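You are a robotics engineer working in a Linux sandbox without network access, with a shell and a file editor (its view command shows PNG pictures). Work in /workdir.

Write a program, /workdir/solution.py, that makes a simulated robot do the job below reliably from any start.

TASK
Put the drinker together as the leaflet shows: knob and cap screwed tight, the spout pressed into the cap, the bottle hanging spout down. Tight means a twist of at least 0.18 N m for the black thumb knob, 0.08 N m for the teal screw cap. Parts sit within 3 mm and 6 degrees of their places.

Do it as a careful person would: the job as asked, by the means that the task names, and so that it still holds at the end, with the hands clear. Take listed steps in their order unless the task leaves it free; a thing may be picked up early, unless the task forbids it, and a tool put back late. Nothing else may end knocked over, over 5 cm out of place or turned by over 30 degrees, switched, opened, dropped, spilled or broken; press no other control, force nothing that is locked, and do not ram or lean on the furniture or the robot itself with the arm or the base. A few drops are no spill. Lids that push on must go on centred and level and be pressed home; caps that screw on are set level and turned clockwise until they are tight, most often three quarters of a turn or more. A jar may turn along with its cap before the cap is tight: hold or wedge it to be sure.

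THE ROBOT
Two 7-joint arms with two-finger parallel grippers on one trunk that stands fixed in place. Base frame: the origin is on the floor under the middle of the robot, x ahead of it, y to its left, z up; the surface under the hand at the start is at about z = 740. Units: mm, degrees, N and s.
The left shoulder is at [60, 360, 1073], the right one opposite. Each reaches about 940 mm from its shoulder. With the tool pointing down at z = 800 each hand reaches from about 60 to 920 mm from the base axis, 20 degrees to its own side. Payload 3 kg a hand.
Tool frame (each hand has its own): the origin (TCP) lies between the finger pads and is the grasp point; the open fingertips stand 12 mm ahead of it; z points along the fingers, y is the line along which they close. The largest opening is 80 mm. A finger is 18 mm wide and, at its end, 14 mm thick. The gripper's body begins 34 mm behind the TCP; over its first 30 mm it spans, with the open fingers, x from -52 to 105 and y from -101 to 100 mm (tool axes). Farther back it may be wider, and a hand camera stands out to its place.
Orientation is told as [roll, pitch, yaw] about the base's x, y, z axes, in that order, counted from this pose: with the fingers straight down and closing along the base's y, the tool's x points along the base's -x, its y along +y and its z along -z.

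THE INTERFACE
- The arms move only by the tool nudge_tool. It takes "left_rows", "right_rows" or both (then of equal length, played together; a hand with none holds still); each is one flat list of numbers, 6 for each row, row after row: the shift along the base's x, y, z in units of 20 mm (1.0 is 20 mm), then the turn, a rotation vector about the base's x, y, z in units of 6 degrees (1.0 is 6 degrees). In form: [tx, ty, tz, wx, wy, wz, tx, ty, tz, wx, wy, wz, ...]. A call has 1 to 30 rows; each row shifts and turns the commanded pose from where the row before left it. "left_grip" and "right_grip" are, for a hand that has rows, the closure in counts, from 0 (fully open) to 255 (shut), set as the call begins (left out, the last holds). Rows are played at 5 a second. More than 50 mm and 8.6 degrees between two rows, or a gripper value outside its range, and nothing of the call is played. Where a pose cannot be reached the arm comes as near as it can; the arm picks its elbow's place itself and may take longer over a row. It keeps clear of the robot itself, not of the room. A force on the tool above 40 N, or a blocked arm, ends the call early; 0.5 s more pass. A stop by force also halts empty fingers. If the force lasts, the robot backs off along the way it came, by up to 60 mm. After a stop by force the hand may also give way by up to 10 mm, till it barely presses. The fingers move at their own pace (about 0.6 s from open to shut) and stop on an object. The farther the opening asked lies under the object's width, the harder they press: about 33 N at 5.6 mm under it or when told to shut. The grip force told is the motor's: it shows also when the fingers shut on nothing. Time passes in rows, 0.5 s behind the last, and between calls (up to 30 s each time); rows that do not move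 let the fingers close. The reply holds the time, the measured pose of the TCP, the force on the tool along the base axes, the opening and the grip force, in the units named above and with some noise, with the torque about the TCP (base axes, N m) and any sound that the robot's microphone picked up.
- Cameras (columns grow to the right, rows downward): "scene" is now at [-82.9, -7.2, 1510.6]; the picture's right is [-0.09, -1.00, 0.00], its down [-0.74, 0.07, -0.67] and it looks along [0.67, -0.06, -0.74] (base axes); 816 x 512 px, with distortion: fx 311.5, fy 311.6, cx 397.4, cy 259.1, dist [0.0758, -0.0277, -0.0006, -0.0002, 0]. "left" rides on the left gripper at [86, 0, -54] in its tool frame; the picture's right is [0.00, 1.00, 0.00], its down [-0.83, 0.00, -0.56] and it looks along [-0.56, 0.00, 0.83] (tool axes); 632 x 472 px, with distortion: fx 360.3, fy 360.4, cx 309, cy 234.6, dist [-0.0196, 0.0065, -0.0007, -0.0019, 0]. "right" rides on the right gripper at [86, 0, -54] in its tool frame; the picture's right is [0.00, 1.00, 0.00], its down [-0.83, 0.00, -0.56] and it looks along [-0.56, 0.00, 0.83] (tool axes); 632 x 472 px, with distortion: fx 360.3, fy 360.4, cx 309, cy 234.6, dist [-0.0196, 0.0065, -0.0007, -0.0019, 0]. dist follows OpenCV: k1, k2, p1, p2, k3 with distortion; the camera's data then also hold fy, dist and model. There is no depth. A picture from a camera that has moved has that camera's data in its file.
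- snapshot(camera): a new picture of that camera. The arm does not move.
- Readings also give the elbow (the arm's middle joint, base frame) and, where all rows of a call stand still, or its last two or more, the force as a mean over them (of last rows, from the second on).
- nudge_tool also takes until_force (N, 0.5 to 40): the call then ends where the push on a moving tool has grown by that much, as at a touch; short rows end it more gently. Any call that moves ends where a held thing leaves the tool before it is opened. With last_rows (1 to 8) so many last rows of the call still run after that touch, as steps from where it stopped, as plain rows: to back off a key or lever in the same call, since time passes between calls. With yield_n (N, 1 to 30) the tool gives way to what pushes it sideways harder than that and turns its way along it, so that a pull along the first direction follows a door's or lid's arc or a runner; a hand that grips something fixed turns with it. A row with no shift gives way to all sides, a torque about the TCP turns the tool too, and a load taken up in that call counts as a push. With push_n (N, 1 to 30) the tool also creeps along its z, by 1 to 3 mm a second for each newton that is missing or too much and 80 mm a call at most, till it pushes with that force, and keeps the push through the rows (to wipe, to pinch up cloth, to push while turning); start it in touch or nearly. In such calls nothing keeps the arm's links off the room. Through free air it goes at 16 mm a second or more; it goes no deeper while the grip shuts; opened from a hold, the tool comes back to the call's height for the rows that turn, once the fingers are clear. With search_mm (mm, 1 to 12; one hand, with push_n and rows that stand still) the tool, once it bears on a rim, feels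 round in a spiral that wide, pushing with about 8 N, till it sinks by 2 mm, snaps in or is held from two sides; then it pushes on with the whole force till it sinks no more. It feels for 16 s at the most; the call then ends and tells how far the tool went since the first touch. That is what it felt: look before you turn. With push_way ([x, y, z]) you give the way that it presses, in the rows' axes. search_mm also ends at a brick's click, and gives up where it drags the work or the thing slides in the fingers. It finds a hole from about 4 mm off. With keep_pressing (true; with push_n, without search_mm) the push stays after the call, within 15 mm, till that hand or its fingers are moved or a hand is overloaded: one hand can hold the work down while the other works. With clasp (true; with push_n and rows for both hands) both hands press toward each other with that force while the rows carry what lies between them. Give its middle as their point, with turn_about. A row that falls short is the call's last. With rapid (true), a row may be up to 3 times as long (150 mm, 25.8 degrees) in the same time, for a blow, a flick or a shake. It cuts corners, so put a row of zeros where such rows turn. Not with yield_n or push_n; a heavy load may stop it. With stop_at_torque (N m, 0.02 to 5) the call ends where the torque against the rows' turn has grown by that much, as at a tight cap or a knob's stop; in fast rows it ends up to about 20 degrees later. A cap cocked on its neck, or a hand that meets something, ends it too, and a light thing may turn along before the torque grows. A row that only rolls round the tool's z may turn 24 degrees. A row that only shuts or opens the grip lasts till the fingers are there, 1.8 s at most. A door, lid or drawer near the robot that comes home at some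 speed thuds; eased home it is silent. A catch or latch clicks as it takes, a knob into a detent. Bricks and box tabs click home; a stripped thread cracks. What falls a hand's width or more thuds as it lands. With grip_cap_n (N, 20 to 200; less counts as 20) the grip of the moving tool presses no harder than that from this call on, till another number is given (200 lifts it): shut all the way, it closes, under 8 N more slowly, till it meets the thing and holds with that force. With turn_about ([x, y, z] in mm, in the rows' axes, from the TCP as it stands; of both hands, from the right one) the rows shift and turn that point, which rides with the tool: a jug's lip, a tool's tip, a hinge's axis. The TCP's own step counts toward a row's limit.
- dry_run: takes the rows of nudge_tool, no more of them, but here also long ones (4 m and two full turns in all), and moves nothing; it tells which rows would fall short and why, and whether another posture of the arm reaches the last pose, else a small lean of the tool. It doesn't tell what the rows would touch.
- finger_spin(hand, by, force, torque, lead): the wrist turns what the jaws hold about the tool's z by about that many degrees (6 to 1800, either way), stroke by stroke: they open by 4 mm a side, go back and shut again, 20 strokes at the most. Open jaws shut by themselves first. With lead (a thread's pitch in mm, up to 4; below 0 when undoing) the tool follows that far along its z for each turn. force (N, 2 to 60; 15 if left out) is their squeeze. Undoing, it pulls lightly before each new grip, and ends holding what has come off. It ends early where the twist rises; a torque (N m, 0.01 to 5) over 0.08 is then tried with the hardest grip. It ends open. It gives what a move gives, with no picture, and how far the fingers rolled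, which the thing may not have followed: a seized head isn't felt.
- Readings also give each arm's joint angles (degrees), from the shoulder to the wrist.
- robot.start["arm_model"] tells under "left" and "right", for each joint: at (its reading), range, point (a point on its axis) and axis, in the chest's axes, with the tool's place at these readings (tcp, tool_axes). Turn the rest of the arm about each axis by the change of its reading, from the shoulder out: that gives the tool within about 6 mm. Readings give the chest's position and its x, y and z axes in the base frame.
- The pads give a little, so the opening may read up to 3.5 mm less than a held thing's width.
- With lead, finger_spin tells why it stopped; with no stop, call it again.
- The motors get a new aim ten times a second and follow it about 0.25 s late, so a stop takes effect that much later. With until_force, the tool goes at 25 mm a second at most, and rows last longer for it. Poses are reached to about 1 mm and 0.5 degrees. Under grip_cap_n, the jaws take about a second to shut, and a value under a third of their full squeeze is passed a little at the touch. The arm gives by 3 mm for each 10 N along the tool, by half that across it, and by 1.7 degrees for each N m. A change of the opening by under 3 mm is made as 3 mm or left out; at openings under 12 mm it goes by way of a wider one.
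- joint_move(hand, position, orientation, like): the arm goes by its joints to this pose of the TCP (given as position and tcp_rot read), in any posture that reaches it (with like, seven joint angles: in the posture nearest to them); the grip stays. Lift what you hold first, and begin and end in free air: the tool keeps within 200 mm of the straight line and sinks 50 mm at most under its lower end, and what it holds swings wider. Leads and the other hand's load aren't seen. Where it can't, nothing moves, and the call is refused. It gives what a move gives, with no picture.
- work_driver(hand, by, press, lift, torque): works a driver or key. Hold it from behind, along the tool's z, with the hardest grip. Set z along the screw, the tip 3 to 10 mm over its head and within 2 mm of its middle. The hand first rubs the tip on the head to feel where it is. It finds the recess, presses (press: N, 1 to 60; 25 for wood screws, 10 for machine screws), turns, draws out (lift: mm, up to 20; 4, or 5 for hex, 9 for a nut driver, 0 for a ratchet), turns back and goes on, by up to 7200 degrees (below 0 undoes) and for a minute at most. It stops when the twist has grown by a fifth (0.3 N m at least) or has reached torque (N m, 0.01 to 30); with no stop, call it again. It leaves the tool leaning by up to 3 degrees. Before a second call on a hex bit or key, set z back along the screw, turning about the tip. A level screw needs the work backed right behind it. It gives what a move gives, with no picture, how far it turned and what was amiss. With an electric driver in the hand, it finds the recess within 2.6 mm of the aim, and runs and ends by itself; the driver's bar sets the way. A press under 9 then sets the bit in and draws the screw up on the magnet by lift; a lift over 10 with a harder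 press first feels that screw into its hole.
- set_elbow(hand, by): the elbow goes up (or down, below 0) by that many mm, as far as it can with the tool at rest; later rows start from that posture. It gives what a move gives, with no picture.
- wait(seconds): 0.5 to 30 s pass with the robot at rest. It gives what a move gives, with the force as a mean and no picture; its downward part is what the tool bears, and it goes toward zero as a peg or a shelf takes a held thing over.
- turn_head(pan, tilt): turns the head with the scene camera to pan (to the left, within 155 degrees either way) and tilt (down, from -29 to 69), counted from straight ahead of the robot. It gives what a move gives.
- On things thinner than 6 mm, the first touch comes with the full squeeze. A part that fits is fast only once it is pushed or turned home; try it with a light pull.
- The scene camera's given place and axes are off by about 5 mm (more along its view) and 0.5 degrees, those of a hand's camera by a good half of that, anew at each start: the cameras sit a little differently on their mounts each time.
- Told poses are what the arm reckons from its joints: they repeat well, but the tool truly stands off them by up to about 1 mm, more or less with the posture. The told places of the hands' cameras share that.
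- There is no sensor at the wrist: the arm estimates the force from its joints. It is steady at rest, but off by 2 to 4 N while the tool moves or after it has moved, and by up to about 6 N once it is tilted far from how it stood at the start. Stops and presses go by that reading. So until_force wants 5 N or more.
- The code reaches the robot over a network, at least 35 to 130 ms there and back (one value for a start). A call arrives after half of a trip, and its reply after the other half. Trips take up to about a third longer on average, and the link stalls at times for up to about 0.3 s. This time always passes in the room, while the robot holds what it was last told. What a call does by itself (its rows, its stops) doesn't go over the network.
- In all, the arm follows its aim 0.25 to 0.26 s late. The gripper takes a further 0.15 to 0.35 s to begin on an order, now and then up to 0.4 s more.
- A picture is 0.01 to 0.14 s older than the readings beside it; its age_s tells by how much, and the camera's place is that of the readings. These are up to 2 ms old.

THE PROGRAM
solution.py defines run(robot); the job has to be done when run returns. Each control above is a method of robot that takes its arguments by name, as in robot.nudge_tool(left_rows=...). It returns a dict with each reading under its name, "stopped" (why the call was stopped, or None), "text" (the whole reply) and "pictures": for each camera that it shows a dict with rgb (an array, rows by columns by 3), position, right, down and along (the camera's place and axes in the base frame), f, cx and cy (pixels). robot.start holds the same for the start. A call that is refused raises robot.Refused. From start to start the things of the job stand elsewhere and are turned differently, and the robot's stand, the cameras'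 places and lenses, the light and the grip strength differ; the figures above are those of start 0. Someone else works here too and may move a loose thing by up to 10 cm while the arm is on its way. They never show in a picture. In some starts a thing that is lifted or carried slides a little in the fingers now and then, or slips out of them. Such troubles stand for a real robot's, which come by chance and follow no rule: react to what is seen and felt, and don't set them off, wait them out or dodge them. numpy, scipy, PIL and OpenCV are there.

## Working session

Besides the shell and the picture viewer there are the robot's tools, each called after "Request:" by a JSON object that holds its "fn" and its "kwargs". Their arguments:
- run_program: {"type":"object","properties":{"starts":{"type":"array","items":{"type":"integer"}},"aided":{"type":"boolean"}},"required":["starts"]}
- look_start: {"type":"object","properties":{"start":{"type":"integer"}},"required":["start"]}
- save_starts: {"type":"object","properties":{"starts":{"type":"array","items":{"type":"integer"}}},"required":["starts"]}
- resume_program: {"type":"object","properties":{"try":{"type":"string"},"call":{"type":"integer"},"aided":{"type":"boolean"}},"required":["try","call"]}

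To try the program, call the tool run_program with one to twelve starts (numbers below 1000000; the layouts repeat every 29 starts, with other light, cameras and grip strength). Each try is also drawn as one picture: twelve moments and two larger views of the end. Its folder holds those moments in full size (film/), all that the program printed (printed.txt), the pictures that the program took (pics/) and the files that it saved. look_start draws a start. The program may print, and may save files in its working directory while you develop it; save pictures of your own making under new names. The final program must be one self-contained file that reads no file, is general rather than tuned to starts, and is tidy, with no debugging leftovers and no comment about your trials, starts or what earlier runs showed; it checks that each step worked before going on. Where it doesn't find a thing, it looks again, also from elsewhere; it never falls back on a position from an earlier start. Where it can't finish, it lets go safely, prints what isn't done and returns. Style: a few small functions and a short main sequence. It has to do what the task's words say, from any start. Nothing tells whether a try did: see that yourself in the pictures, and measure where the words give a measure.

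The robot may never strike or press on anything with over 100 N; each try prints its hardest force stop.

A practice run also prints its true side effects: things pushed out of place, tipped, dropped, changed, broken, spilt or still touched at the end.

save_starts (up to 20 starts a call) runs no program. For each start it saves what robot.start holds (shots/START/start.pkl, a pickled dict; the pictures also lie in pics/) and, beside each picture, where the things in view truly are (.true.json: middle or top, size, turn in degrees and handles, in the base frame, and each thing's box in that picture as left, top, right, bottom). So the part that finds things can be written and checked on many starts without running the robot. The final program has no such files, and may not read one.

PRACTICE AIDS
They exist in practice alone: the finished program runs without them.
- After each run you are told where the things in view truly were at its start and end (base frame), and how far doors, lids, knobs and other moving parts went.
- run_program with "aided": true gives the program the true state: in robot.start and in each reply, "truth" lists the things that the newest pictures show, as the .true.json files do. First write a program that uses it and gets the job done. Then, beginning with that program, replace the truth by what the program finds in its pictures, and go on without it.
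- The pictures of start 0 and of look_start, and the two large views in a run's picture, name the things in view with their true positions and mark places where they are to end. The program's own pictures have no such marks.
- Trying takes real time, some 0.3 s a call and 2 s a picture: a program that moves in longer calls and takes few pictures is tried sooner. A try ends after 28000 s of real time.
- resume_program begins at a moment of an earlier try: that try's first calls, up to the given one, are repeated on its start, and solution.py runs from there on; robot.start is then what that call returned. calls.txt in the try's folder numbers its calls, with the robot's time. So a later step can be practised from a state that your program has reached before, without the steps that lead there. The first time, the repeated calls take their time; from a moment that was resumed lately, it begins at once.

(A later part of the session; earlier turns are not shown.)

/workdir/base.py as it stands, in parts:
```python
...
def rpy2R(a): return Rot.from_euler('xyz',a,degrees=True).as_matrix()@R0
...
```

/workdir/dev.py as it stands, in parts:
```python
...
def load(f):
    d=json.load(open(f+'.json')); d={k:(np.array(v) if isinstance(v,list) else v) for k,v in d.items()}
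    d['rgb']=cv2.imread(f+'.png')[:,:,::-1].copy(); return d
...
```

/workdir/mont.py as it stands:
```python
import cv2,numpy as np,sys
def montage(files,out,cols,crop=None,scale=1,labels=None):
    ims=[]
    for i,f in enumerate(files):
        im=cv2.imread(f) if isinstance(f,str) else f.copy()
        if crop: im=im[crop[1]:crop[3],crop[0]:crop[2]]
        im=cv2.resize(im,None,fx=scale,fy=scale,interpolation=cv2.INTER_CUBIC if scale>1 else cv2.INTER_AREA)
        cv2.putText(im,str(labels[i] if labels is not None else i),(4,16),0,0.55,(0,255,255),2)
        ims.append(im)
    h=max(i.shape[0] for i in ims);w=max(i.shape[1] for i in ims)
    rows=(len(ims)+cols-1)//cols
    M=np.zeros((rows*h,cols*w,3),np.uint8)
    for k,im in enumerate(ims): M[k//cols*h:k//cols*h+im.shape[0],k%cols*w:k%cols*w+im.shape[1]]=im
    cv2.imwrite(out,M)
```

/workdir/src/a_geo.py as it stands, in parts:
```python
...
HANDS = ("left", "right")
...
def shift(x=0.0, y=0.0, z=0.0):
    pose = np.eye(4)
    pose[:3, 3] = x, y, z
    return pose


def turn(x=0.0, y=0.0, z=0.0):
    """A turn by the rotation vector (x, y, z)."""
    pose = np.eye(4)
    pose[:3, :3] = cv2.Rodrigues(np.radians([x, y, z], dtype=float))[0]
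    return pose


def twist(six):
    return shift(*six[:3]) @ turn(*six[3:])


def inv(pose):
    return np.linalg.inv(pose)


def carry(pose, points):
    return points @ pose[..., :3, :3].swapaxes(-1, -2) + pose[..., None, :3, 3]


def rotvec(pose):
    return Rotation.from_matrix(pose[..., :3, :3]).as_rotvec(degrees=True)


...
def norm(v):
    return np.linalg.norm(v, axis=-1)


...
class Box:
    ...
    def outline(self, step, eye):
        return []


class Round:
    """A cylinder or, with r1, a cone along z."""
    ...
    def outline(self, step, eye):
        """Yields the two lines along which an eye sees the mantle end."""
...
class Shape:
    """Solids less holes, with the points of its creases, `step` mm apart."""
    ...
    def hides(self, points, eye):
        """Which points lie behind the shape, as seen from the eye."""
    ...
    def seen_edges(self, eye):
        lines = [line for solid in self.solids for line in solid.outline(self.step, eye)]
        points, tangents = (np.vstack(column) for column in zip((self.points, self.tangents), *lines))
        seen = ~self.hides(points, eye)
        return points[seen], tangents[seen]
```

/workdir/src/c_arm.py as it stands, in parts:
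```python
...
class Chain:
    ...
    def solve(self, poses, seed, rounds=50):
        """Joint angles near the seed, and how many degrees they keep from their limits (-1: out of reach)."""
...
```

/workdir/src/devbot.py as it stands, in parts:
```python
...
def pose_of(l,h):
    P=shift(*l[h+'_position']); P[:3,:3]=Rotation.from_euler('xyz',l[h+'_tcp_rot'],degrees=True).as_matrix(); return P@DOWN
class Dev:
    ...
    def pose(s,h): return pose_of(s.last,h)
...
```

```bash
cd /workdir; cat > src/b_parts.py <<'E'


# ---------------------------------------------------------------- the kit (origins in the middle of the foot)

STAND = Shape([Box(0, 14, 62, 52), Round(14, 17, 23.5, x=-15), Box(14, 100, 7, 7, x=40), Round(100, 114, 3, x=40)],
              [Round(14, 17, 20.5, x=-15)], step=2.5)
SHAPES = {
    "dish": Shape([Round(0, 14, 19.5)], [Round(2, 14, 18)]),
    "sleeve": Shape([Box(0, 56, 12, 12)], [Box(0, 56, 7.4, 7.4)]),
    "bracket": Shape([Box(0, 20, 12, 12), Box(20, 32, 24, 13.5, x=-11), Round(20, 32, 26, x=-55)],
                     [Box(0, 32, 7.4, 7.4), Round(20, 32, 16.5, x=-55)], step=2),
    "knob": Shape([Round(0, 4, 10), Round(4, 17, 13)], [Round(0, 17, 3.3)], step=1),
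    "cap": Shape([Round(0, 16, 15), Round(16, 24, 10)], [Round(0, 14, 11.5), Round(14, 24, 6.2)], step=1),
    "spout": Shape([Round(0, 7, 6), Round(7, 18, 8.5), Round(18, 39, 3.5), Round(39, 42, 3.5, 1.5)], step=0.8),
    "bottle": Shape([Round(0, 74, 21), Round(74, 82, 21, 15), Round(82, 100, 11)], [Round(82, 100, 10)], step=2),
}
E
cat > src/d_see.py <<'E'


# ---------------------------------------------------------------- fitting shapes to pictures

class View:
    """A picture with the pose of its camera and the things that stand in the way."""

    def __init__(self, picture, mount=np.eye(4), screens=()):
        self.told = shift(*picture["position"])
        self.told[:3, :3] = Rotation.from_matrix(np.array([picture[k] for k in ("right", "down", "along")]).T).as_matrix()
        self.pose, self.screens = self.told @ mount, list(screens)
        self.focal = np.array([picture["f"], picture.get("fy", picture["f"])])
        self.centre = np.array([picture["cx"], picture["cy"]])
        self.dist = picture.get("dist", np.zeros(5))
        self.rgb = np.asarray(picture["rgb"], np.float32)
        self.tone = cv2.GaussianBlur(np.sqrt(self.rgb + 8), (0, 0), 0.7)
        self.limit = np.array(self.rgb.shape[1::-1]) - 1

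    def project(self, pose, points):
        """Pixels of the points of a thing, given its pose in the camera's frame."""
        p = carry(pose, points)
        x, y = np.moveaxis(np.clip(p[..., :2] / np.maximum(p[..., 2:], 1), -1.6, 1.6), -1, 0)
        k1, k2, p1, p2, k3 = self.dist
        r = x * x + y * y
        gain = 1 + r * (k1 + r * (k2 + r * k3))
        bent = [x * gain + 2 * p1 * x * y + p2 * (r + 2 * x * x), y * gain + p1 * (r + 2 * y * y) + 2 * p2 * x * y]
        return np.stack(bent, -1) * self.focal + self.centre

    def pixels(self, points):
        return self.project(inv(self.pose), points)

    def inside(self, pixels, margin=3):
        return ((pixels > margin) & (pixels < self.limit - margin)).all(-1)

    def edges(self, shape, pose):
        """The edge points of a shape that this camera can see, with their tangents."""
        eye = self.pose[None, :3, 3]
        points, tangents = shape.seen_edges(carry(inv(pose), eye)[0])
        seen = self.inside(self.project(inv(self.pose) @ pose, points))
        for screen, place in self.screens:
            seen &= ~screen.hides(carry(inv(place) @ pose, points), carry(inv(place), eye)[0])
        return points[seen], tangents[seen]

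    def match(self, pose, points, tangents, reach):
        """For each edge point: the best step in the picture within reach, its normal and its weight."""
        at = self.project(pose, points)
        along = self.project(pose, points + 0.2 * tangents) - at
        along /= norm(along)[:, None] + 1e-9
        normal = along[:, ::-1] * [1, -1]
        offsets = np.arange(-np.ceil(reach) - 1, np.ceil(reach) + 1.1, 0.5)
        line = at[:, None] + offsets[:, None] * normal[:, None]
        profile = sum(sample(self.tone, line + k * along[:, None]) for k in (-1.5, 0, 1.5)) / 3
        slope = norm(profile[:, 2:] - profile[:, :-2])
        before, here, after = slope[:, :-2], slope[:, 1:-1], slope[:, 2:]
        where = offsets[2:-2] + 0.25 * (before - after) / np.minimum(before - 2 * here + after, -1e-6)
        clear = here ** 2 / (here ** 2 + 0.35 ** 2) * ((here >= before) & (here > after))
        best = np.arange(len(at)), np.argmax(clear * here ** 0.3 * np.exp(-(where / reach) ** 2), 1)
        off = np.clip(where[best], -reach, reach)
        return at + off[:, None] * normal, normal, clear[best], off


def sample(image, pixels):
    return cv2.remap(image, pixels.astype(np.float32), None, cv2.INTER_LINEAR, borderMode=cv2.BORDER_REPLICATE)


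def adjust(sights, spread, reaches=(6, 4, 3, 2, 2)):
    """Fits parameters, of the given spread about zero, so that edges fall on steps in the pictures.

    A sight is a view, edge points with tangents, and a function from the parameters to their pose in the
    camera's frame. Returns the parameters and the share of the edge points that found their step.
    """
    spread = np.asarray(spread, float)
    x, share = np.zeros(len(spread)), 0.0
    for reach in reaches:
        matrix, vector, hits = np.diag(spread ** -2), -x / spread ** 2, [np.zeros(1)]
        for view, (points, tangents), place in sights:
            if len(points) < 3:
                continue
            target, normal, clear, off = view.match(place(x), points, tangents, reach)
            moved = view.project(np.array([place(x + d) for d in 0.01 * np.eye(len(x) + 1, len(x))]), points)
            jac = np.sum((moved[:-1] - moved[-1]) * normal, 2) / 0.01
            weight = clear / (1 + (off / (0.35 * reach)) ** 2)
            matrix, vector = matrix + (jac * weight) @ jac.T, vector + (jac * weight) @ off
            hits.append(clear * np.exp(-(off / 1.2) ** 2))
        x, share = x + np.linalg.solve(matrix, vector), np.concatenate(hits).mean()
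    return x, share


def refine(shape, pose, views, spread, frame=None, reaches=(6, 4, 3, 2, 2)):
    """The pose that fits the views best; spread is its freedom along and about the axes of a frame."""
    frame = shift(*carry(pose, shape.mid[None])[0]) if frame is None else frame
    local = inv(frame) @ pose
    sights = [(view, view.edges(shape, pose), lambda x, seen=inv(view.pose) @ frame: seen @ twist(x) @ local)
              for view in views]
    x, share = adjust(sights, spread, reaches)
    return frame @ twist(x) @ local, share
E
cat > devlib.py <<'E'
import os,glob,time,sys
for f in ('a_geo','b_parts','c_arm','d_see','devbot'): exec(open(f'/workdir/src/{f}.py').read())
from mont import montage
NAMES={'drinker stand':'stand','teal screw cap':'cap','steel spout':'spout','drinker bottle':'bottle','ring bracket':'bracket','square wooden sleeve':'sleeve','steel drip dish':'dish','black thumb knob':'knob'}
def draw(view,things,s=3,pad=15,gamma=.75,full=False):
    px=np.vstack([view.pixels(carry(P,sh.hull)) for sh,P in things])
    lo=np.maximum(px.min(0)-pad,0).astype(int); hi=np.minimum(px.max(0)+pad,view.limit).astype(int)
    if full: lo=np.zeros(2,int); hi=view.limit
    if (hi-lo).min()<4: return np.zeros((20,20,3),np.uint8)
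    if s>20: s=s/(hi-lo).max()
    im=(255*(view.rgb[lo[1]:hi[1],lo[0]:hi[0],::-1]/255)**gamma).astype(np.uint8)
    im=cv2.resize(im,None,fx=s,fy=s,interpolation=cv2.INTER_CUBIC)
    for sh,P in things:
        p,t=view.edges(sh,P)
        for u in (view.pixels(carry(P,p))-lo+.5)*s-.5: cv2.circle(im,tuple(np.round(u*16).astype(int)),12,(255,0,255),-1,cv2.LINE_AA,4)
    return cv2.rotate(im,cv2.ROTATE_180)
E
cat > t2.py <<'E'
from devlib import *
S=pickle.load(open('runs/006_start28/shots.pkl','rb'))
mount={};poses={}
for h in HANDS:
    V=[View(p) for p in S if p['tag']=='drinker stand' and p['hand']==h]
    P=shift(523,-90,757);M=np.eye(4)
    for reaches in ((12,10,8,6,4,3),(4,3,2,2),(2,2,2)):
        for v in V: v.pose=v.told@M
        x,sh=adjust([(v,v.edges(STAND,P),lambda x,v=v:inv(v.pose@twist(x[6:]))@P@twist(x[:6])) for v in V],[3,3,3,.01,.01,2,3,3,3,.4,.4,.4],reaches)
        P=P@twist(x[:6]);M=M@twist(x[6:]);print(h,P[:3,3],rotvec(P),M[:3,3],rotvec(M),sh)
    mount[h]=M;poses['stand'+h]=P
    for v in V:
        v.pose=v.told@M; Q,sh=refine(STAND,P,[v],[3,3,3,.01,.01,1]); print('   ',(Q-P)[:3,3],rotvec(Q)[2].round(2),sh)
montage([draw(v,[(STAND,P)],600) for v in V[:6]],'v/a.png',3)
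init={'cap':shift(599,-358,757),'bottle':shift(653,-281,757),'sleeve':shift(493,10,757)@turn(z=-45),'dish':shift(611,73,757),'knob':shift(667,-19,757),'bracket':shift(451,208,757)@turn(z=178)@shift(34,0,0)}
ims=[]
for n,k in NAMES.items():
    if k=='stand':continue
    V=[View(p,mount[p['hand']]) for p in S if p['tag']==n]
    best=None
    for P in [init[k]] if k!='spout' else [shift(405,-312,765.5)@turn(z=a)@turn(y=90)@shift(0,0,-21) for a in range(0,360,15)]:
        for i in range(2): P,sh=refine(SHAPES[k],P,V,[3,3,3,1,1,3])
        if best is None or sh>best[1]: best=P,sh
    P,sh=best;poses[k]=P
    print(k,carry(P,SHAPES[k].mid[None]),rotvec(P),sh)
    ims+=[draw(v,[(SHAPES[k],P)],400) for v in (V[0],V[2])]
montage(ims,'v/b.png',5)
pickle.dump((mount,poses),open('v/cal28.pkl','wb'))
E
python3 t2.py
```

```text
left [522.27 -88.36 754.95] [ 0.01 -0.03  0.49] [-0.8  -0.81  1.47] [-0.24  0.32 -0.84] 0.5496845170444336
left [522.18 -88.34 754.82] [ 0.01 -0.04  0.69] [-1.3  -0.75  1.63] [-0.2   0.46 -1.05] 0.563333035208643
left [522.13 -88.33 754.83] [ 0.01 -0.06  0.77] [-1.56 -0.63  1.63] [-0.17  0.53 -1.13] 0.5655433288626687
    [-0.21  0.03  0.49] 0.87 0.599767997347793
    [-0.05 -0.09  0.43] 0.99 0.6219235987804287
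    [ 0.23 -0.57 -0.41] 0.9 0.5968846639118053
    [-0.23 -0.19 -1.18] 1.13 0.5068304552691064
    [ 0.69 -0.15  0.1 ] 0.76 0.5953694461299234
    [-0.04  0.3   1.  ] 1.04 0.5999751891996511
    [0.27 0.07 0.22] 0.82 0.6018447320593356
right [522.51 -89.68 755.78] [-0.   -0.02 -0.33] [ 0.79 -2.46 -2.88] [-0.19  0.1   0.26] 0.5567210491393287
right [522.41 -89.67 755.5 ] [-0.   -0.04 -0.51] [ 1.24 -2.97 -2.64] [-0.26 -0.01  0.4 ] 0.5667929799198568
right [522.36 -89.67 755.35] [-0.01 -0.05 -0.56] [ 1.42 -3.09 -2.49] [-0.27 -0.06  0.43] 0.5691753471632847
    [ 0.09 -0.04  0.71] -0.61 0.6255168988804984
    [-0.38  0.23  0.98] -0.62 0.6059879505610716
    [ 0.51  0.75 -1.07] -0.44 0.5951129052239632
    [-0.06  0.38 -1.  ] -0.8 0.5376942617413343
    [0.62 0.1  0.08] -0.5 0.6109969298124844
    [-0.01 -0.35  0.98] -0.89 0.5761439294028153
    [ 0.29 -0.13 -0.03] -0.56 0.6134845940599178
cap [[ 599.08 -357.41  767.24]] [-0.22  0.11 -7.07] 0.5421471421946067
spout [[ 405.   -311.25  764.35]] [-22.91  87.62  23.05] 0.5483185001393192
bottle [[ 653.17 -280.98  808.  ]] [ 0.18 -0.19 -0.01] 0.41617146526419774
bracket [[451.26 209.2  771.58]] [ -0.46  -0.02 179.02] 0.5836047322829111
sleeve [[492.74  11.61 783.44]] [  0.11   0.31 -44.2 ] 0.5891668917482453
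dish [[611.26  73.98 762.19]] [ 1.7   0.73 -2.79] 0.45431106586856734
knob [[666.89 -17.4  763.48]] [ 0.28  0.38 -5.82] 0.6199203341046379
```

View /workdir/v/a.png

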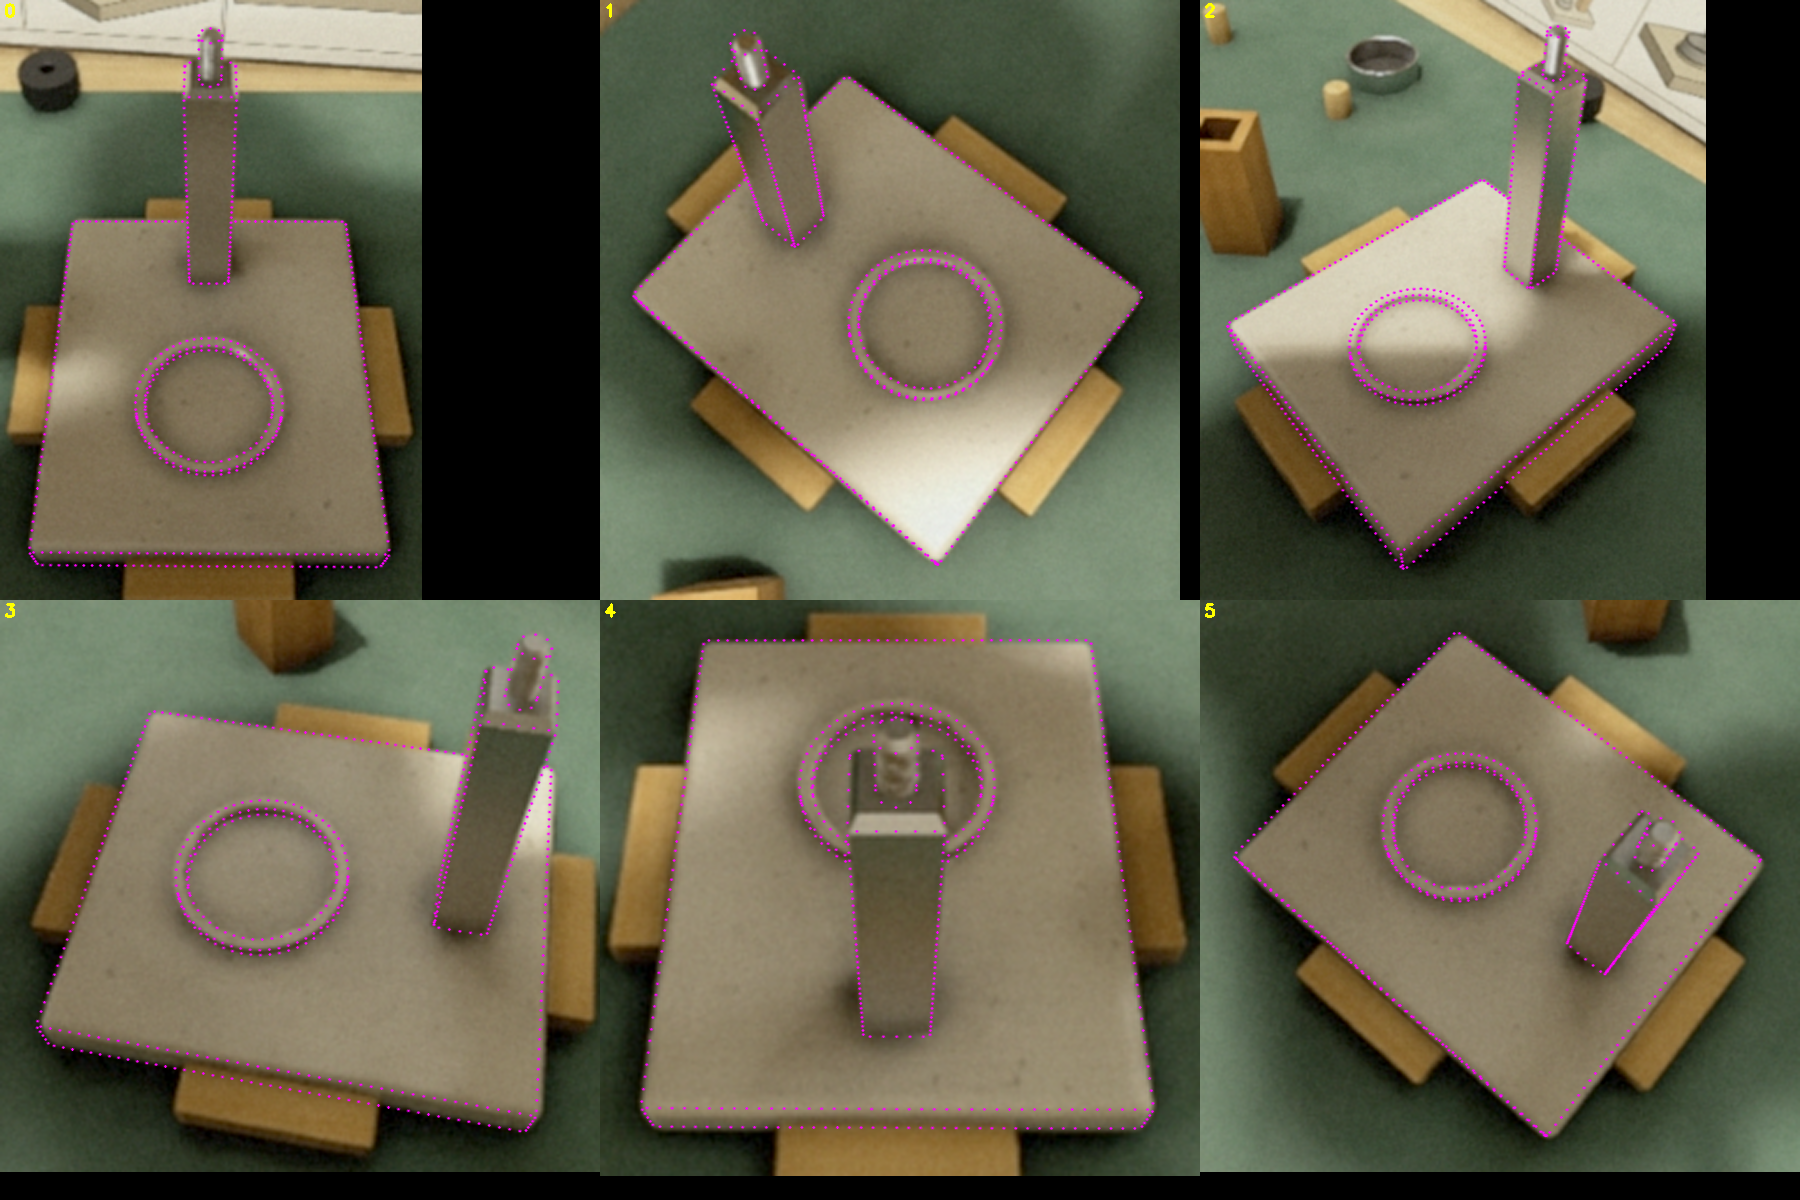

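View /workdir/v/b.png

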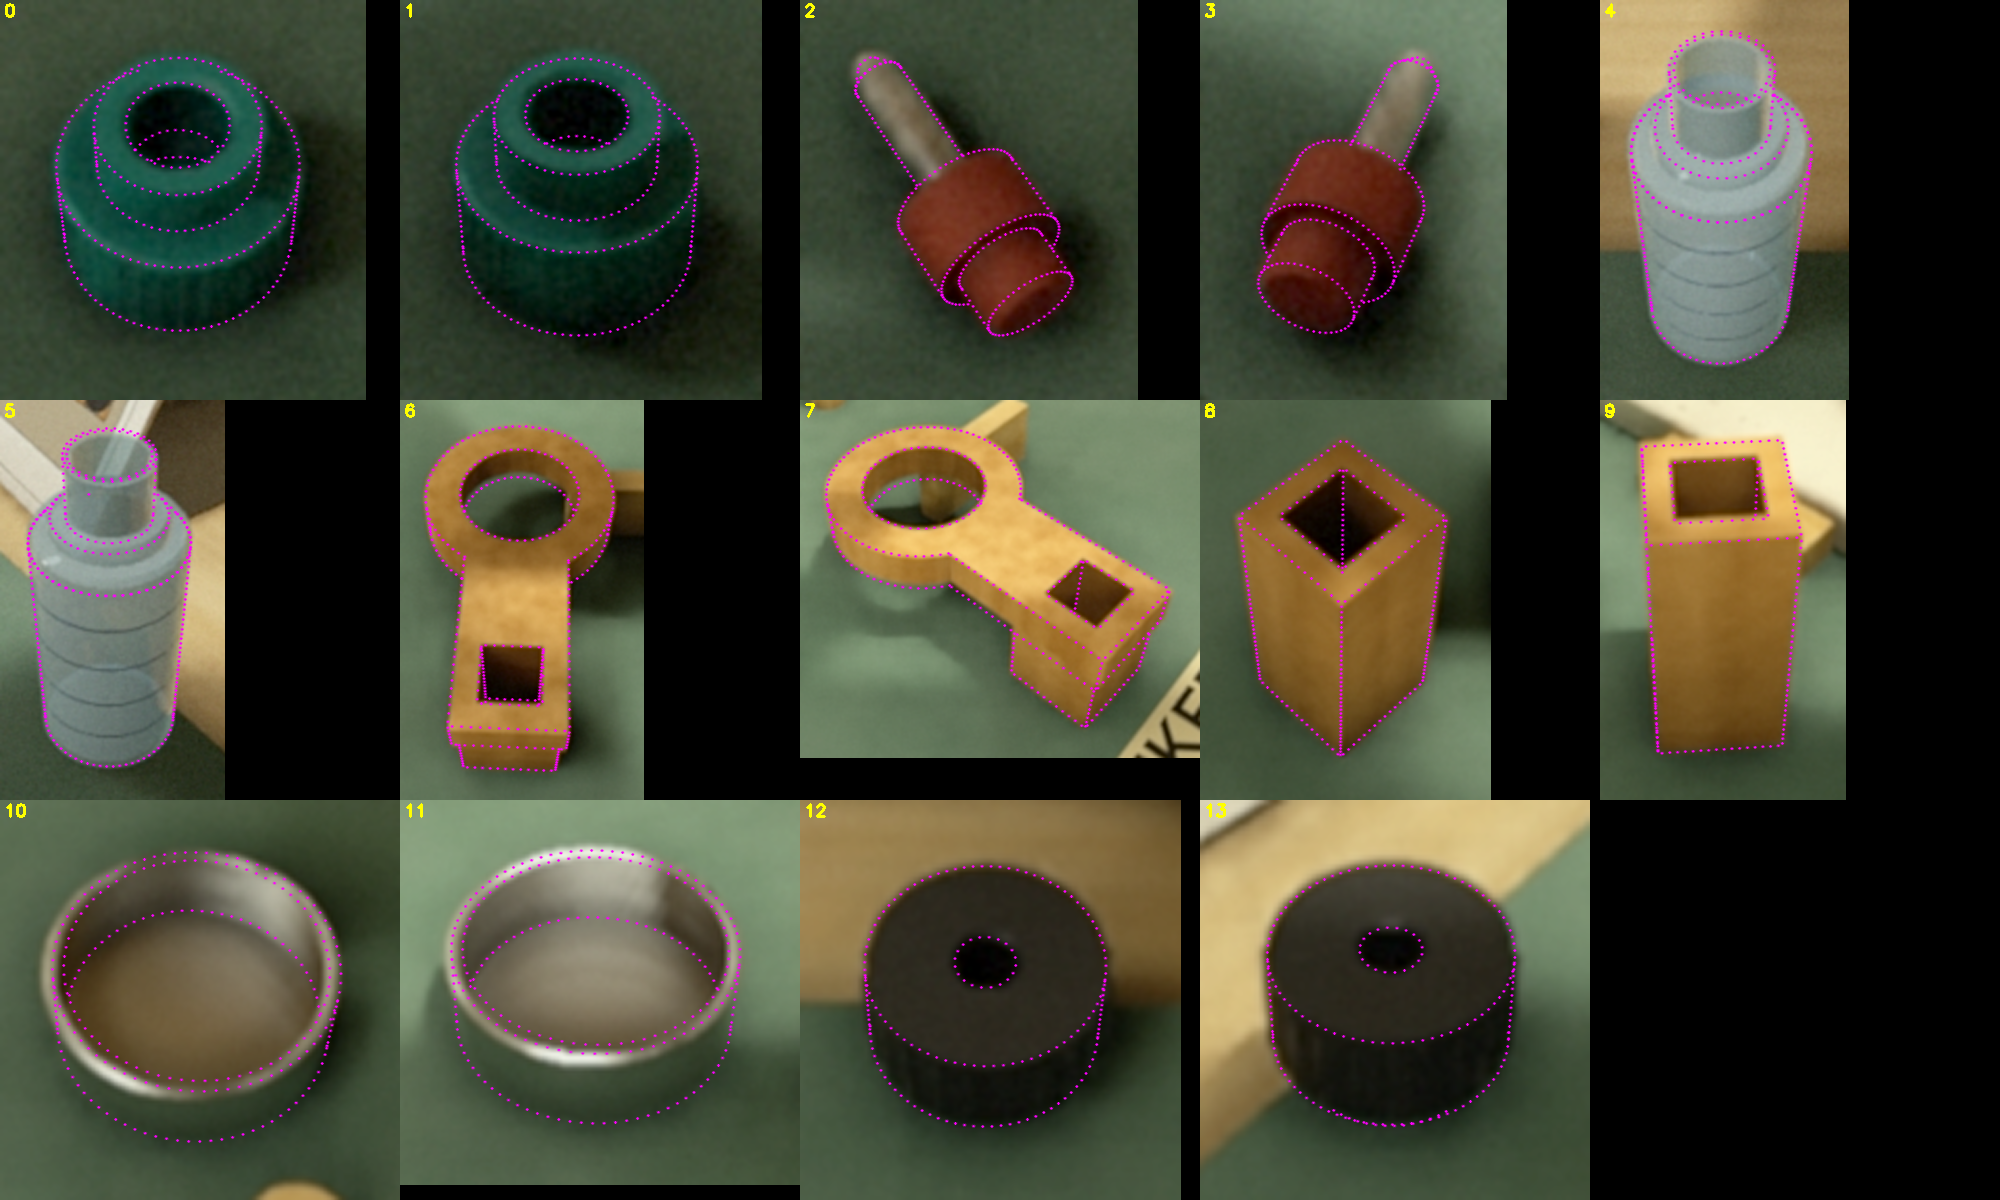

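```bash
cd /workdir; cat > t3.py <<'E'
from devlib import *
S=pickle.load(open('runs/006_start28/shots.pkl','rb'))
mount,poses=pickle.load(open('v/cal28.pkl','rb'))
def raw(sh,eye):
    lines=[l for s in sh.solids for l in s.outline(sh.step,eye)]
    return [np.vstack(c) for c in zip((sh.points,sh.tangents),*lines)]
def dims(make,d0,V,poses,free=[.4,.4,.4,.05,.05,.1],glob=[3,3,3,.05,.05,1]):
    keys=list(d0); d=np.array([d0[k][0] for k in keys],float); d00=d.copy(); sg=np.array([d0[k][1] for k in keys])
    nd=len(d); N=nd+6+6*len(V); x=np.zeros(N); sp=np.r_[sg,glob,np.tile(free,len(V))]
    for reach in (4,3,3,2,2,2,2,1.5,1.5,1.5,1.5):
        d=d00+x[:nd]; mk=lambda d:make(**dict(zip(keys,d)))
        sh=mk(d); pert=[mk(d+1e-5*e) for e in np.eye(nd)]
        A=np.diag(sp**-2.); b=-x/sp**2; hit=[]
        for i,(v,P0) in enumerate(zip(V,poses)):
            sl=slice(nd+6+6*i,nd+12+6*i)
            pl=lambda x:inv(v.pose)@P0@twist(x[nd:nd+6])@twist(x[sl])
            C=pl(x); eye=inv(C)[:3,3]; p,t=raw(sh,eye); ok=~sh.hides(p,eye)&v.inside(v.project(C,p))
            _,n,cl,off=v.match(C,p[ok],t[ok],reach); u=v.project(C,p[ok]); J=np.zeros((N,ok.sum()))
            for k in range(nd):
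                pk=raw(pert[k],eye)[0]
                if len(pk)==len(p): J[k]=((v.project(C,pk[ok])-u)*n).sum(1)/1e-5
            for k in list(range(nd,nd+6))+list(range(N))[sl]:
                J[k]=((v.project(pl(x+1e-3*np.eye(N)[k]),p[ok])-u)*n).sum(1)/1e-3
            w=cl/(1+(off/(.35*reach))**2); A+=(J*w)@J.T; b+=(J*w)@off; hit.append((cl*np.exp(-(off/1.2)**2)).mean())
        x+=np.linalg.solve(A,b)
    print({k:round(float(a),2) for k,a in zip(keys,d00+x[:nd])},'share',round(np.mean(hit),3),'shift',x[nd:nd+3],'rms',x[nd+6:].reshape(-1,6).std(0)[:3])
if __name__=='__main__':
  V=lambda n:[View(p,mount[p['hand']]) for p in S if p['tag']==n]
  v=V('square wooden sleeve'); dims(lambda h,a,b:Shape([Box(0,h,a,a)],[Box(0,h,b,b)],1.503),dict(h=(56,1),a=(12,1),b=(7.4,1)),v,[poses['sleeve']]*9)
  v=V('ring bracket'); dims(lambda f,z,w,e,R,r,c,b,z2:Shape([Box(0,z,f,f),Box(z,32,(e+35)/2,w,x=(e-35)/2),Round(z2,32,R,x=-c)],[Box(0,32,b,b),Round(z2,32,r,x=-c)],2.003),dict(f=(12,1),z=(20,2),w=(13.5,1),e=(13,1),R=(26,1),r=(16.5,1),c=(55,1),b=(7.4,1),z2=(20.,2)),v,[poses['bracket']]*9)
  v=V('black thumb knob'); dims(lambda R,z,r,b:Shape([Round(0,z,b),Round(z,17,R)],[Round(0,17,r)],1.003),dict(R=(13,1),z=(4,2),r=(3.3,1),b=(10,1)),v,[poses['knob']]*9)
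  v=V('teal screw cap'); dims(lambda R,z,b,r,h:Shape([Round(0,z,R),Round(z,h,b)],[Round(0,h,r)],1.003),dict(R=(15,1),z=(16,2),b=(10,1),r=(6.2,1),h=(24,1)),v,[poses['cap']]*9)
  v=V('steel spout'); dims(lambda p,z1,R,z2,t,z3,h,tip,c:Shape([Round(0,1,c,p),Round(1,z1,p),Round(z1,z2,R),Round(z2,z3,t),Round(z3,h,t,tip)],[],.803),dict(p=(6,1),z1=(7,1),R=(8.5,1),z2=(18,1),t=(3.5,1),z3=(39,1),h=(42,1),tip=(1.5,1),c=(5.2,1)),v,[poses['spout']]*9,glob=[3,3,3,1,1,1])
  v=V('drinker bottle'); dims(lambda R,z1,z2,r2,n,h:Shape([Round(0,z1,R),Round(z1,z2,R,r2),Round(z2,h,n)],[Round(z2,h,n-.8)],2.003),dict(R=(21,1),z1=(74,2),z2=(82,2),r2=(15,2),n=(11,1),h=(100,1)),v,[shift(0,0,-2)@poses['bottle']]*9)
  v=V('steel drip dish'); dims(lambda R,r,B,h,f:Shape([Round(0,h-1,B),Round(h-1,h,R)],[Round(f,h,r)],1.503),dict(R=(20.3,1),r=(18,1),B=(19.5,1),h=(14,1),f=(2,1)),v,[shift(*poses['dish'][:3,3])]*9)
  for h in HANDS:
    v=[View(p,mount[h]) for p in S if p['tag']=='drinker stand' and p['hand']==h]
    dims(lambda hx,hy,t,rx,R,r,rz,px,a,pz,s,sz,z0:Shape([Box(z0,t,hx,hy),Round(t,rz,R,x=rx),Box(t,pz,a,a,x=px),Round(pz,sz,s,x=px)],[Round(t,rz,r,x=rx)],2.503),dict(hx=(62,1),hy=(52,1),t=(14,1),rx=(-15,1),R=(23.5,1),r=(20.5,1),rz=(17,1),px=(40,1),a=(7,1),pz=(99,2),s=(3,1),sz=(114,1),z0=(.5,1)),v,[poses['stand'+h]]*9)
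E
python3 t3.py
```

```text
{'h': 56.23, 'a': 12.3, 'b': 7.2} share 0.773 shift [ 0.18 -0.01 -0.21] rms [0.2  0.25 0.23]
{'f': 12.26, 'z': 21.67, 'w': 13.39, 'e': 14.29, 'R': 26.54, 'r': 16.43, 'c': 54.8, 'b': 7.21, 'z2': 22.13} share 0.806 shift [-0.15 -0.03 -0.11] rms [0.19 0.22 0.1 ]
{'R': 13.22, 'z': 4.42, 'r': 3.35, 'b': 9.98} share 0.73 shift [ 0.01  0.05 -0.14] rms [0.12 0.28 0.11]
{'R': 15.38, 'z': 14.92, 'b': 10.21, 'r': 6.21, 'h': 23.41} share 0.665 shift [ 0.1  -0.03  0.83] rms [0.2  0.11 0.23]
{'p': 6.09, 'z1': 8.06, 'R': 8.59, 'z2': 18.54, 't': 3.23, 'z3': 39.24, 'h': 43.77, 'tip': 1.51, 'c': 4.76} share 0.61 shift [ 0.19  0.04 -0.7 ] rms [0.1  0.18 0.14]
{'R': 21.33, 'z1': 74.24, 'z2': 78.92, 'r2': 15.72, 'n': 10.71, 'h': 98.45} share 0.541 shift [0.13 0.12 1.54] rms [0.19 0.4  0.51]
{'R': 20.04, 'r': 18.21, 'B': 18.55, 'h': 15.06, 'f': 2.4} share 0.709 shift [-0.22  0.45 -1.11] rms [0.29 0.25 0.16]
{'hx': 62.53, 'hy': 52.42, 't': 12.49, 'rx': -16.19, 'R': 23.58, 'r': 20.89, 'rz': 17.15, 'px': 38.79, 'a': 7.1, 'pz': 98.63, 's': 2.99, 'sz': 113.67, 'z0': 2.33} share 0.696 shift [ 0.68 -0.03  0.4 ] rms [0.16 0.13 0.19]
{'hx': 62.44, 'hy': 52.35, 't': 12.88, 'rx': -16.18, 'R': 23.63, 'r': 20.77, 'rz': 17.38, 'px': 38.7, 'a': 7.1, 'pz': 98.52, 's': 3.05, 'sz': 113.34, 'z0': 2.07} share 0.688 shift [0.74 0.01 0.38] rms [0.2  0.12 0.23]
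```

```bash
cd /workdir; python3 - <<'E'
s=open('src/d_see.py').read()
s=s.replace("self.tone = cv2.GaussianBlur(np.sqrt(self.rgb + 8), (0, 0), 0.7)","self.light = cv2.GaussianBlur(((self.rgb + 8) / 100) ** GAMMA, (0, 0), 0.7)")
s=s.replace("sample(self.tone,","sample(self.light,")
s=s.replace("""        clear = here ** 2 / (here ** 2 + 0.35 ** 2) * ((here >= before) & (here > after))
        best = np.arange(len(at)), np.argmax(clear * here ** 0.3 * np.exp(-(where / reach) ** 2), 1)
""","""        tone = profile ** (0.5 / GAMMA)
        step = 10 * norm(tone[:, 3:-1] - tone[:, 1:-3])
        clear = step ** 2 / (step ** 2 + 0.35 ** 2) * ((here >= before) & (here > after))
        best = np.arange(len(at)), np.argmax(clear * step ** 0.3 * np.exp(-(where / reach) ** 2), 1)
""")
s=s.replace("class View:","GAMMA = 2.2\n\n\nclass View:")
open('src/d_see.py','w').write(s)
E
python3 t3.py; sed -i 's/GAMMA = 2.2/GAMMA = 1.5/' src/d_see.py; python3 t3.py | head -4
```

```text
{'h': 55.82, 'a': 12.19, 'b': 7.53} share 0.743 shift [ 0.1  -0.08  0.12] rms [0.15 0.24 0.25]
{'f': 12.21, 'z': 21.88, 'w': 13.23, 'e': 14.21, 'R': 26.34, 'r': 16.68, 'c': 54.85, 'b': 7.53, 'z2': 21.83} share 0.789 shift [-0.11 -0.   -0.17] rms [0.19 0.24 0.13]
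{'R': 13.34, 'z': 4.02, 'r': 3.66, 'b': 10.38} share 0.698 shift [0.   0.08 0.13] rms [0.11 0.28 0.15]
{'R': 15.28, 'z': 15.4, 'b': 10.11, 'r': 6.97, 'h': 24.24} share 0.639 shift [0.07 0.02 0.28] rms [0.2  0.11 0.21]
{'p': 5.7, 'z1': 8.71, 'R': 8.42, 'z2': 18.87, 't': 2.63, 'z3': 41.59, 'h': 44.0, 'tip': 0.97, 'c': 4.58} share 0.595 shift [ 0.22 -0.03 -1.06] rms [0.06 0.19 0.18]
{'R': 21.2, 'z1': 72.92, 'z2': 78.45, 'r2': 15.67, 'n': 10.78, 'h': 98.34} share 0.505 shift [0.13 0.1  1.86] rms [0.18 0.43 0.3 ]
{'R': 19.85, 'r': 18.34, 'B': 18.66, 'h': 15.05, 'f': 2.14} share 0.692 shift [-0.26  0.52 -1.02] rms [0.31 0.27 0.13]
{'hx': 62.19, 'hy': 52.0, 't': 12.59, 'rx': -16.19, 'R': 23.56, 'r': 21.01, 'rz': 17.33, 'px': 38.75, 'a': 7.12, 'pz': 98.69, 's': 2.93, 'sz': 113.84, 'z0': 1.86} share 0.703 shift [ 0.64 -0.04  0.36] rms [0.19 0.11 0.19]
{'hx': 62.14, 'hy': 51.95, 't': 12.73, 'rx': -16.18, 'R': 23.58, 'r': 20.91, 'rz': 17.42, 'px': 38.71, 'a': 7.13, 'pz': 98.53, 's': 2.97, 'sz': 113.48, 'z0': 2.04} share 0.688 shift [0.74 0.07 0.53] rms [0.24 0.15 0.24]
{'h': 56.04, 'a': 12.23, 'b': 7.42} share 0.764 shift [ 0.13 -0.06 -0.07] rms [0.16 0.24 0.23]
{'f': 12.25, 'z': 21.8, 'w': 13.29, 'e': 14.24, 'R': 26.42, 'r': 16.58, 'c': 54.83, 'b': 7.43, 'z2': 21.93} share 0.807 shift [-0.13 -0.01 -0.13] rms [0.19 0.23 0.13]
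{'R': 13.29, 'z': 4.17, 'r': 3.55, 'b': 10.24} share 0.717 shift [0.01 0.07 0.03] rms [0.12 0.28 0.13]
{'R': 15.31, 'z': 15.22, 'b': 10.15, 'r': 6.8, 'h': 24.01} share 0.652 shift [0.07 0.02 0.47] rms [0.19 0.11 0.21]
```

```bash
cd /workdir; sed -i 's/GAMMA = 1.5/GAMMA = 2.0/' src/d_see.py; python3 -c "
from dev import *
g=lambda f,c:(255*(cv2.imread(f)[c[1]:c[3],c[0]:c[2]]/255.)**.55).astype(np.uint8)
montage([g('shots/5/pics/000_left.png',(0,332,210,472)),g('shots/5/pics/000_right.png',(422,332,632,472)),g('runs/005_start0/pics/014_left.png',(105,332,315,472)),g('runs/005_start0/pics/011_left.png',(205,332,415,472))],'v/a.png',2,None,4)
import pickle
for s in range(8):
    st=pickle.load(open(f'shots/{s}/start.pkl','rb'))
    for h in ('left','right'):
        p=st['pictures'][h]; R=rpy2R(st[h+'_tcp_rot']); print(s,h,(R.T@(p['position']-st[h+'_position'])).round(1),(R.T@p['along']).round(3),(R.T@p['right']).round(3),p['f'],p['cx'],p['cy'],p['dist'][:2],p['rgb'].shape)
"
```

```text
0 left [ 87.8  -0.3 -53.8] [-0.563  0.001  0.826] [ 0.     1.    -0.001] 360.3 309.0 234.6 [-0.0196  0.0065] (472, 632, 3)
0 right [ 87.    0.5 -54.2] [-0.562  0.002  0.827] [ 0.     1.    -0.002] 360.3 309.0 234.6 [-0.0196  0.0065] (472, 632, 3)
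1 left [ 85.3   1.6 -53.6] [-0.561 -0.     0.828] [0.001 1.    0.001] 360.3 309.0 234.6 [-0.0196  0.0065] (472, 632, 3)
1 right [ 85.1   0.4 -54.3] [-0.561  0.     0.828] [0.001 1.    0.   ] 360.3 309.0 234.6 [-0.0196  0.0065] (472, 632, 3)
2 left [ 87.7   0.6 -53.8] [-0.561 -0.002  0.828] [-0.001  1.     0.002] 360.3 309.0 234.6 [-0.0196  0.0065] (472, 632, 3)
2 right [ 86.6   0.9 -54.2] [-0.562 -0.001  0.827] [-0.001  1.     0.001] 360.3 309.0 234.6 [-0.0196  0.0065] (472, 632, 3)
3 left [ 85.   -1.4 -53.6] [-0.562 -0.001  0.827] [-0.001  1.     0.001] 360.3 309.0 234.6 [-0.0196  0.0065] (472, 632, 3)
3 right [ 86.1  -1.  -54.2] [-0.562 -0.     0.827] [0.    1.    0.001] 360.3 309.0 234.6 [-0.0196  0.0065] (472, 632, 3)
4 left [ 86.4   1.8 -53.8] [-0.561 -0.002  0.828] [-0.     1.     0.002] 360.3 309.0 234.6 [-0.0196  0.0065] (472, 632, 3)
4 right [ 85.7   0.9 -54.3] [-0.562 -0.002  0.827] [-0.001  1.     0.001] 360.3 309.0 234.6 [-0.0196  0.0065] (472, 632, 3)
5 left [ 86.5  -1.1 -53.7] [-0.563 -0.001  0.826] [0.    1.    0.001] 360.3 309.0 234.6 [-0.0196  0.0065] (472, 632, 3)
5 right [ 86.7  -0.4 -54.3] [-0.563  0.     0.827] [0.001 1.    0.   ] 360.3 309.0 234.6 [-0.0196  0.0065] (472, 632, 3)
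6 left [ 87.1  -1.3 -53.7] [-0.561 -0.001  0.828] [-0.001  1.     0.001] 360.3 309.0 234.6 [-0.0196  0.0065] (472, 632, 3)
6 right [ 86.7  -0.1 -54.2] [-0.562 -0.002  0.827] [-0.001  1.     0.002] 360.3 309.0 234.6 [-0.0196  0.0065] (472, 632, 3)
7 left [ 85.1  -0.4 -53.7] [-0.564  0.003  0.826] [ 0.001  1.    -0.003] 360.3 309.0 234.6 [-0.0196  0.0065] (472, 632, 3)
7 right [ 86.   -0.7 -54. ] [-0.564  0.002  0.826] [ 0.001  1.    -0.002] 360.3 309.0 234.6 [-0.0196  0.0065] (472, 632, 3)
```

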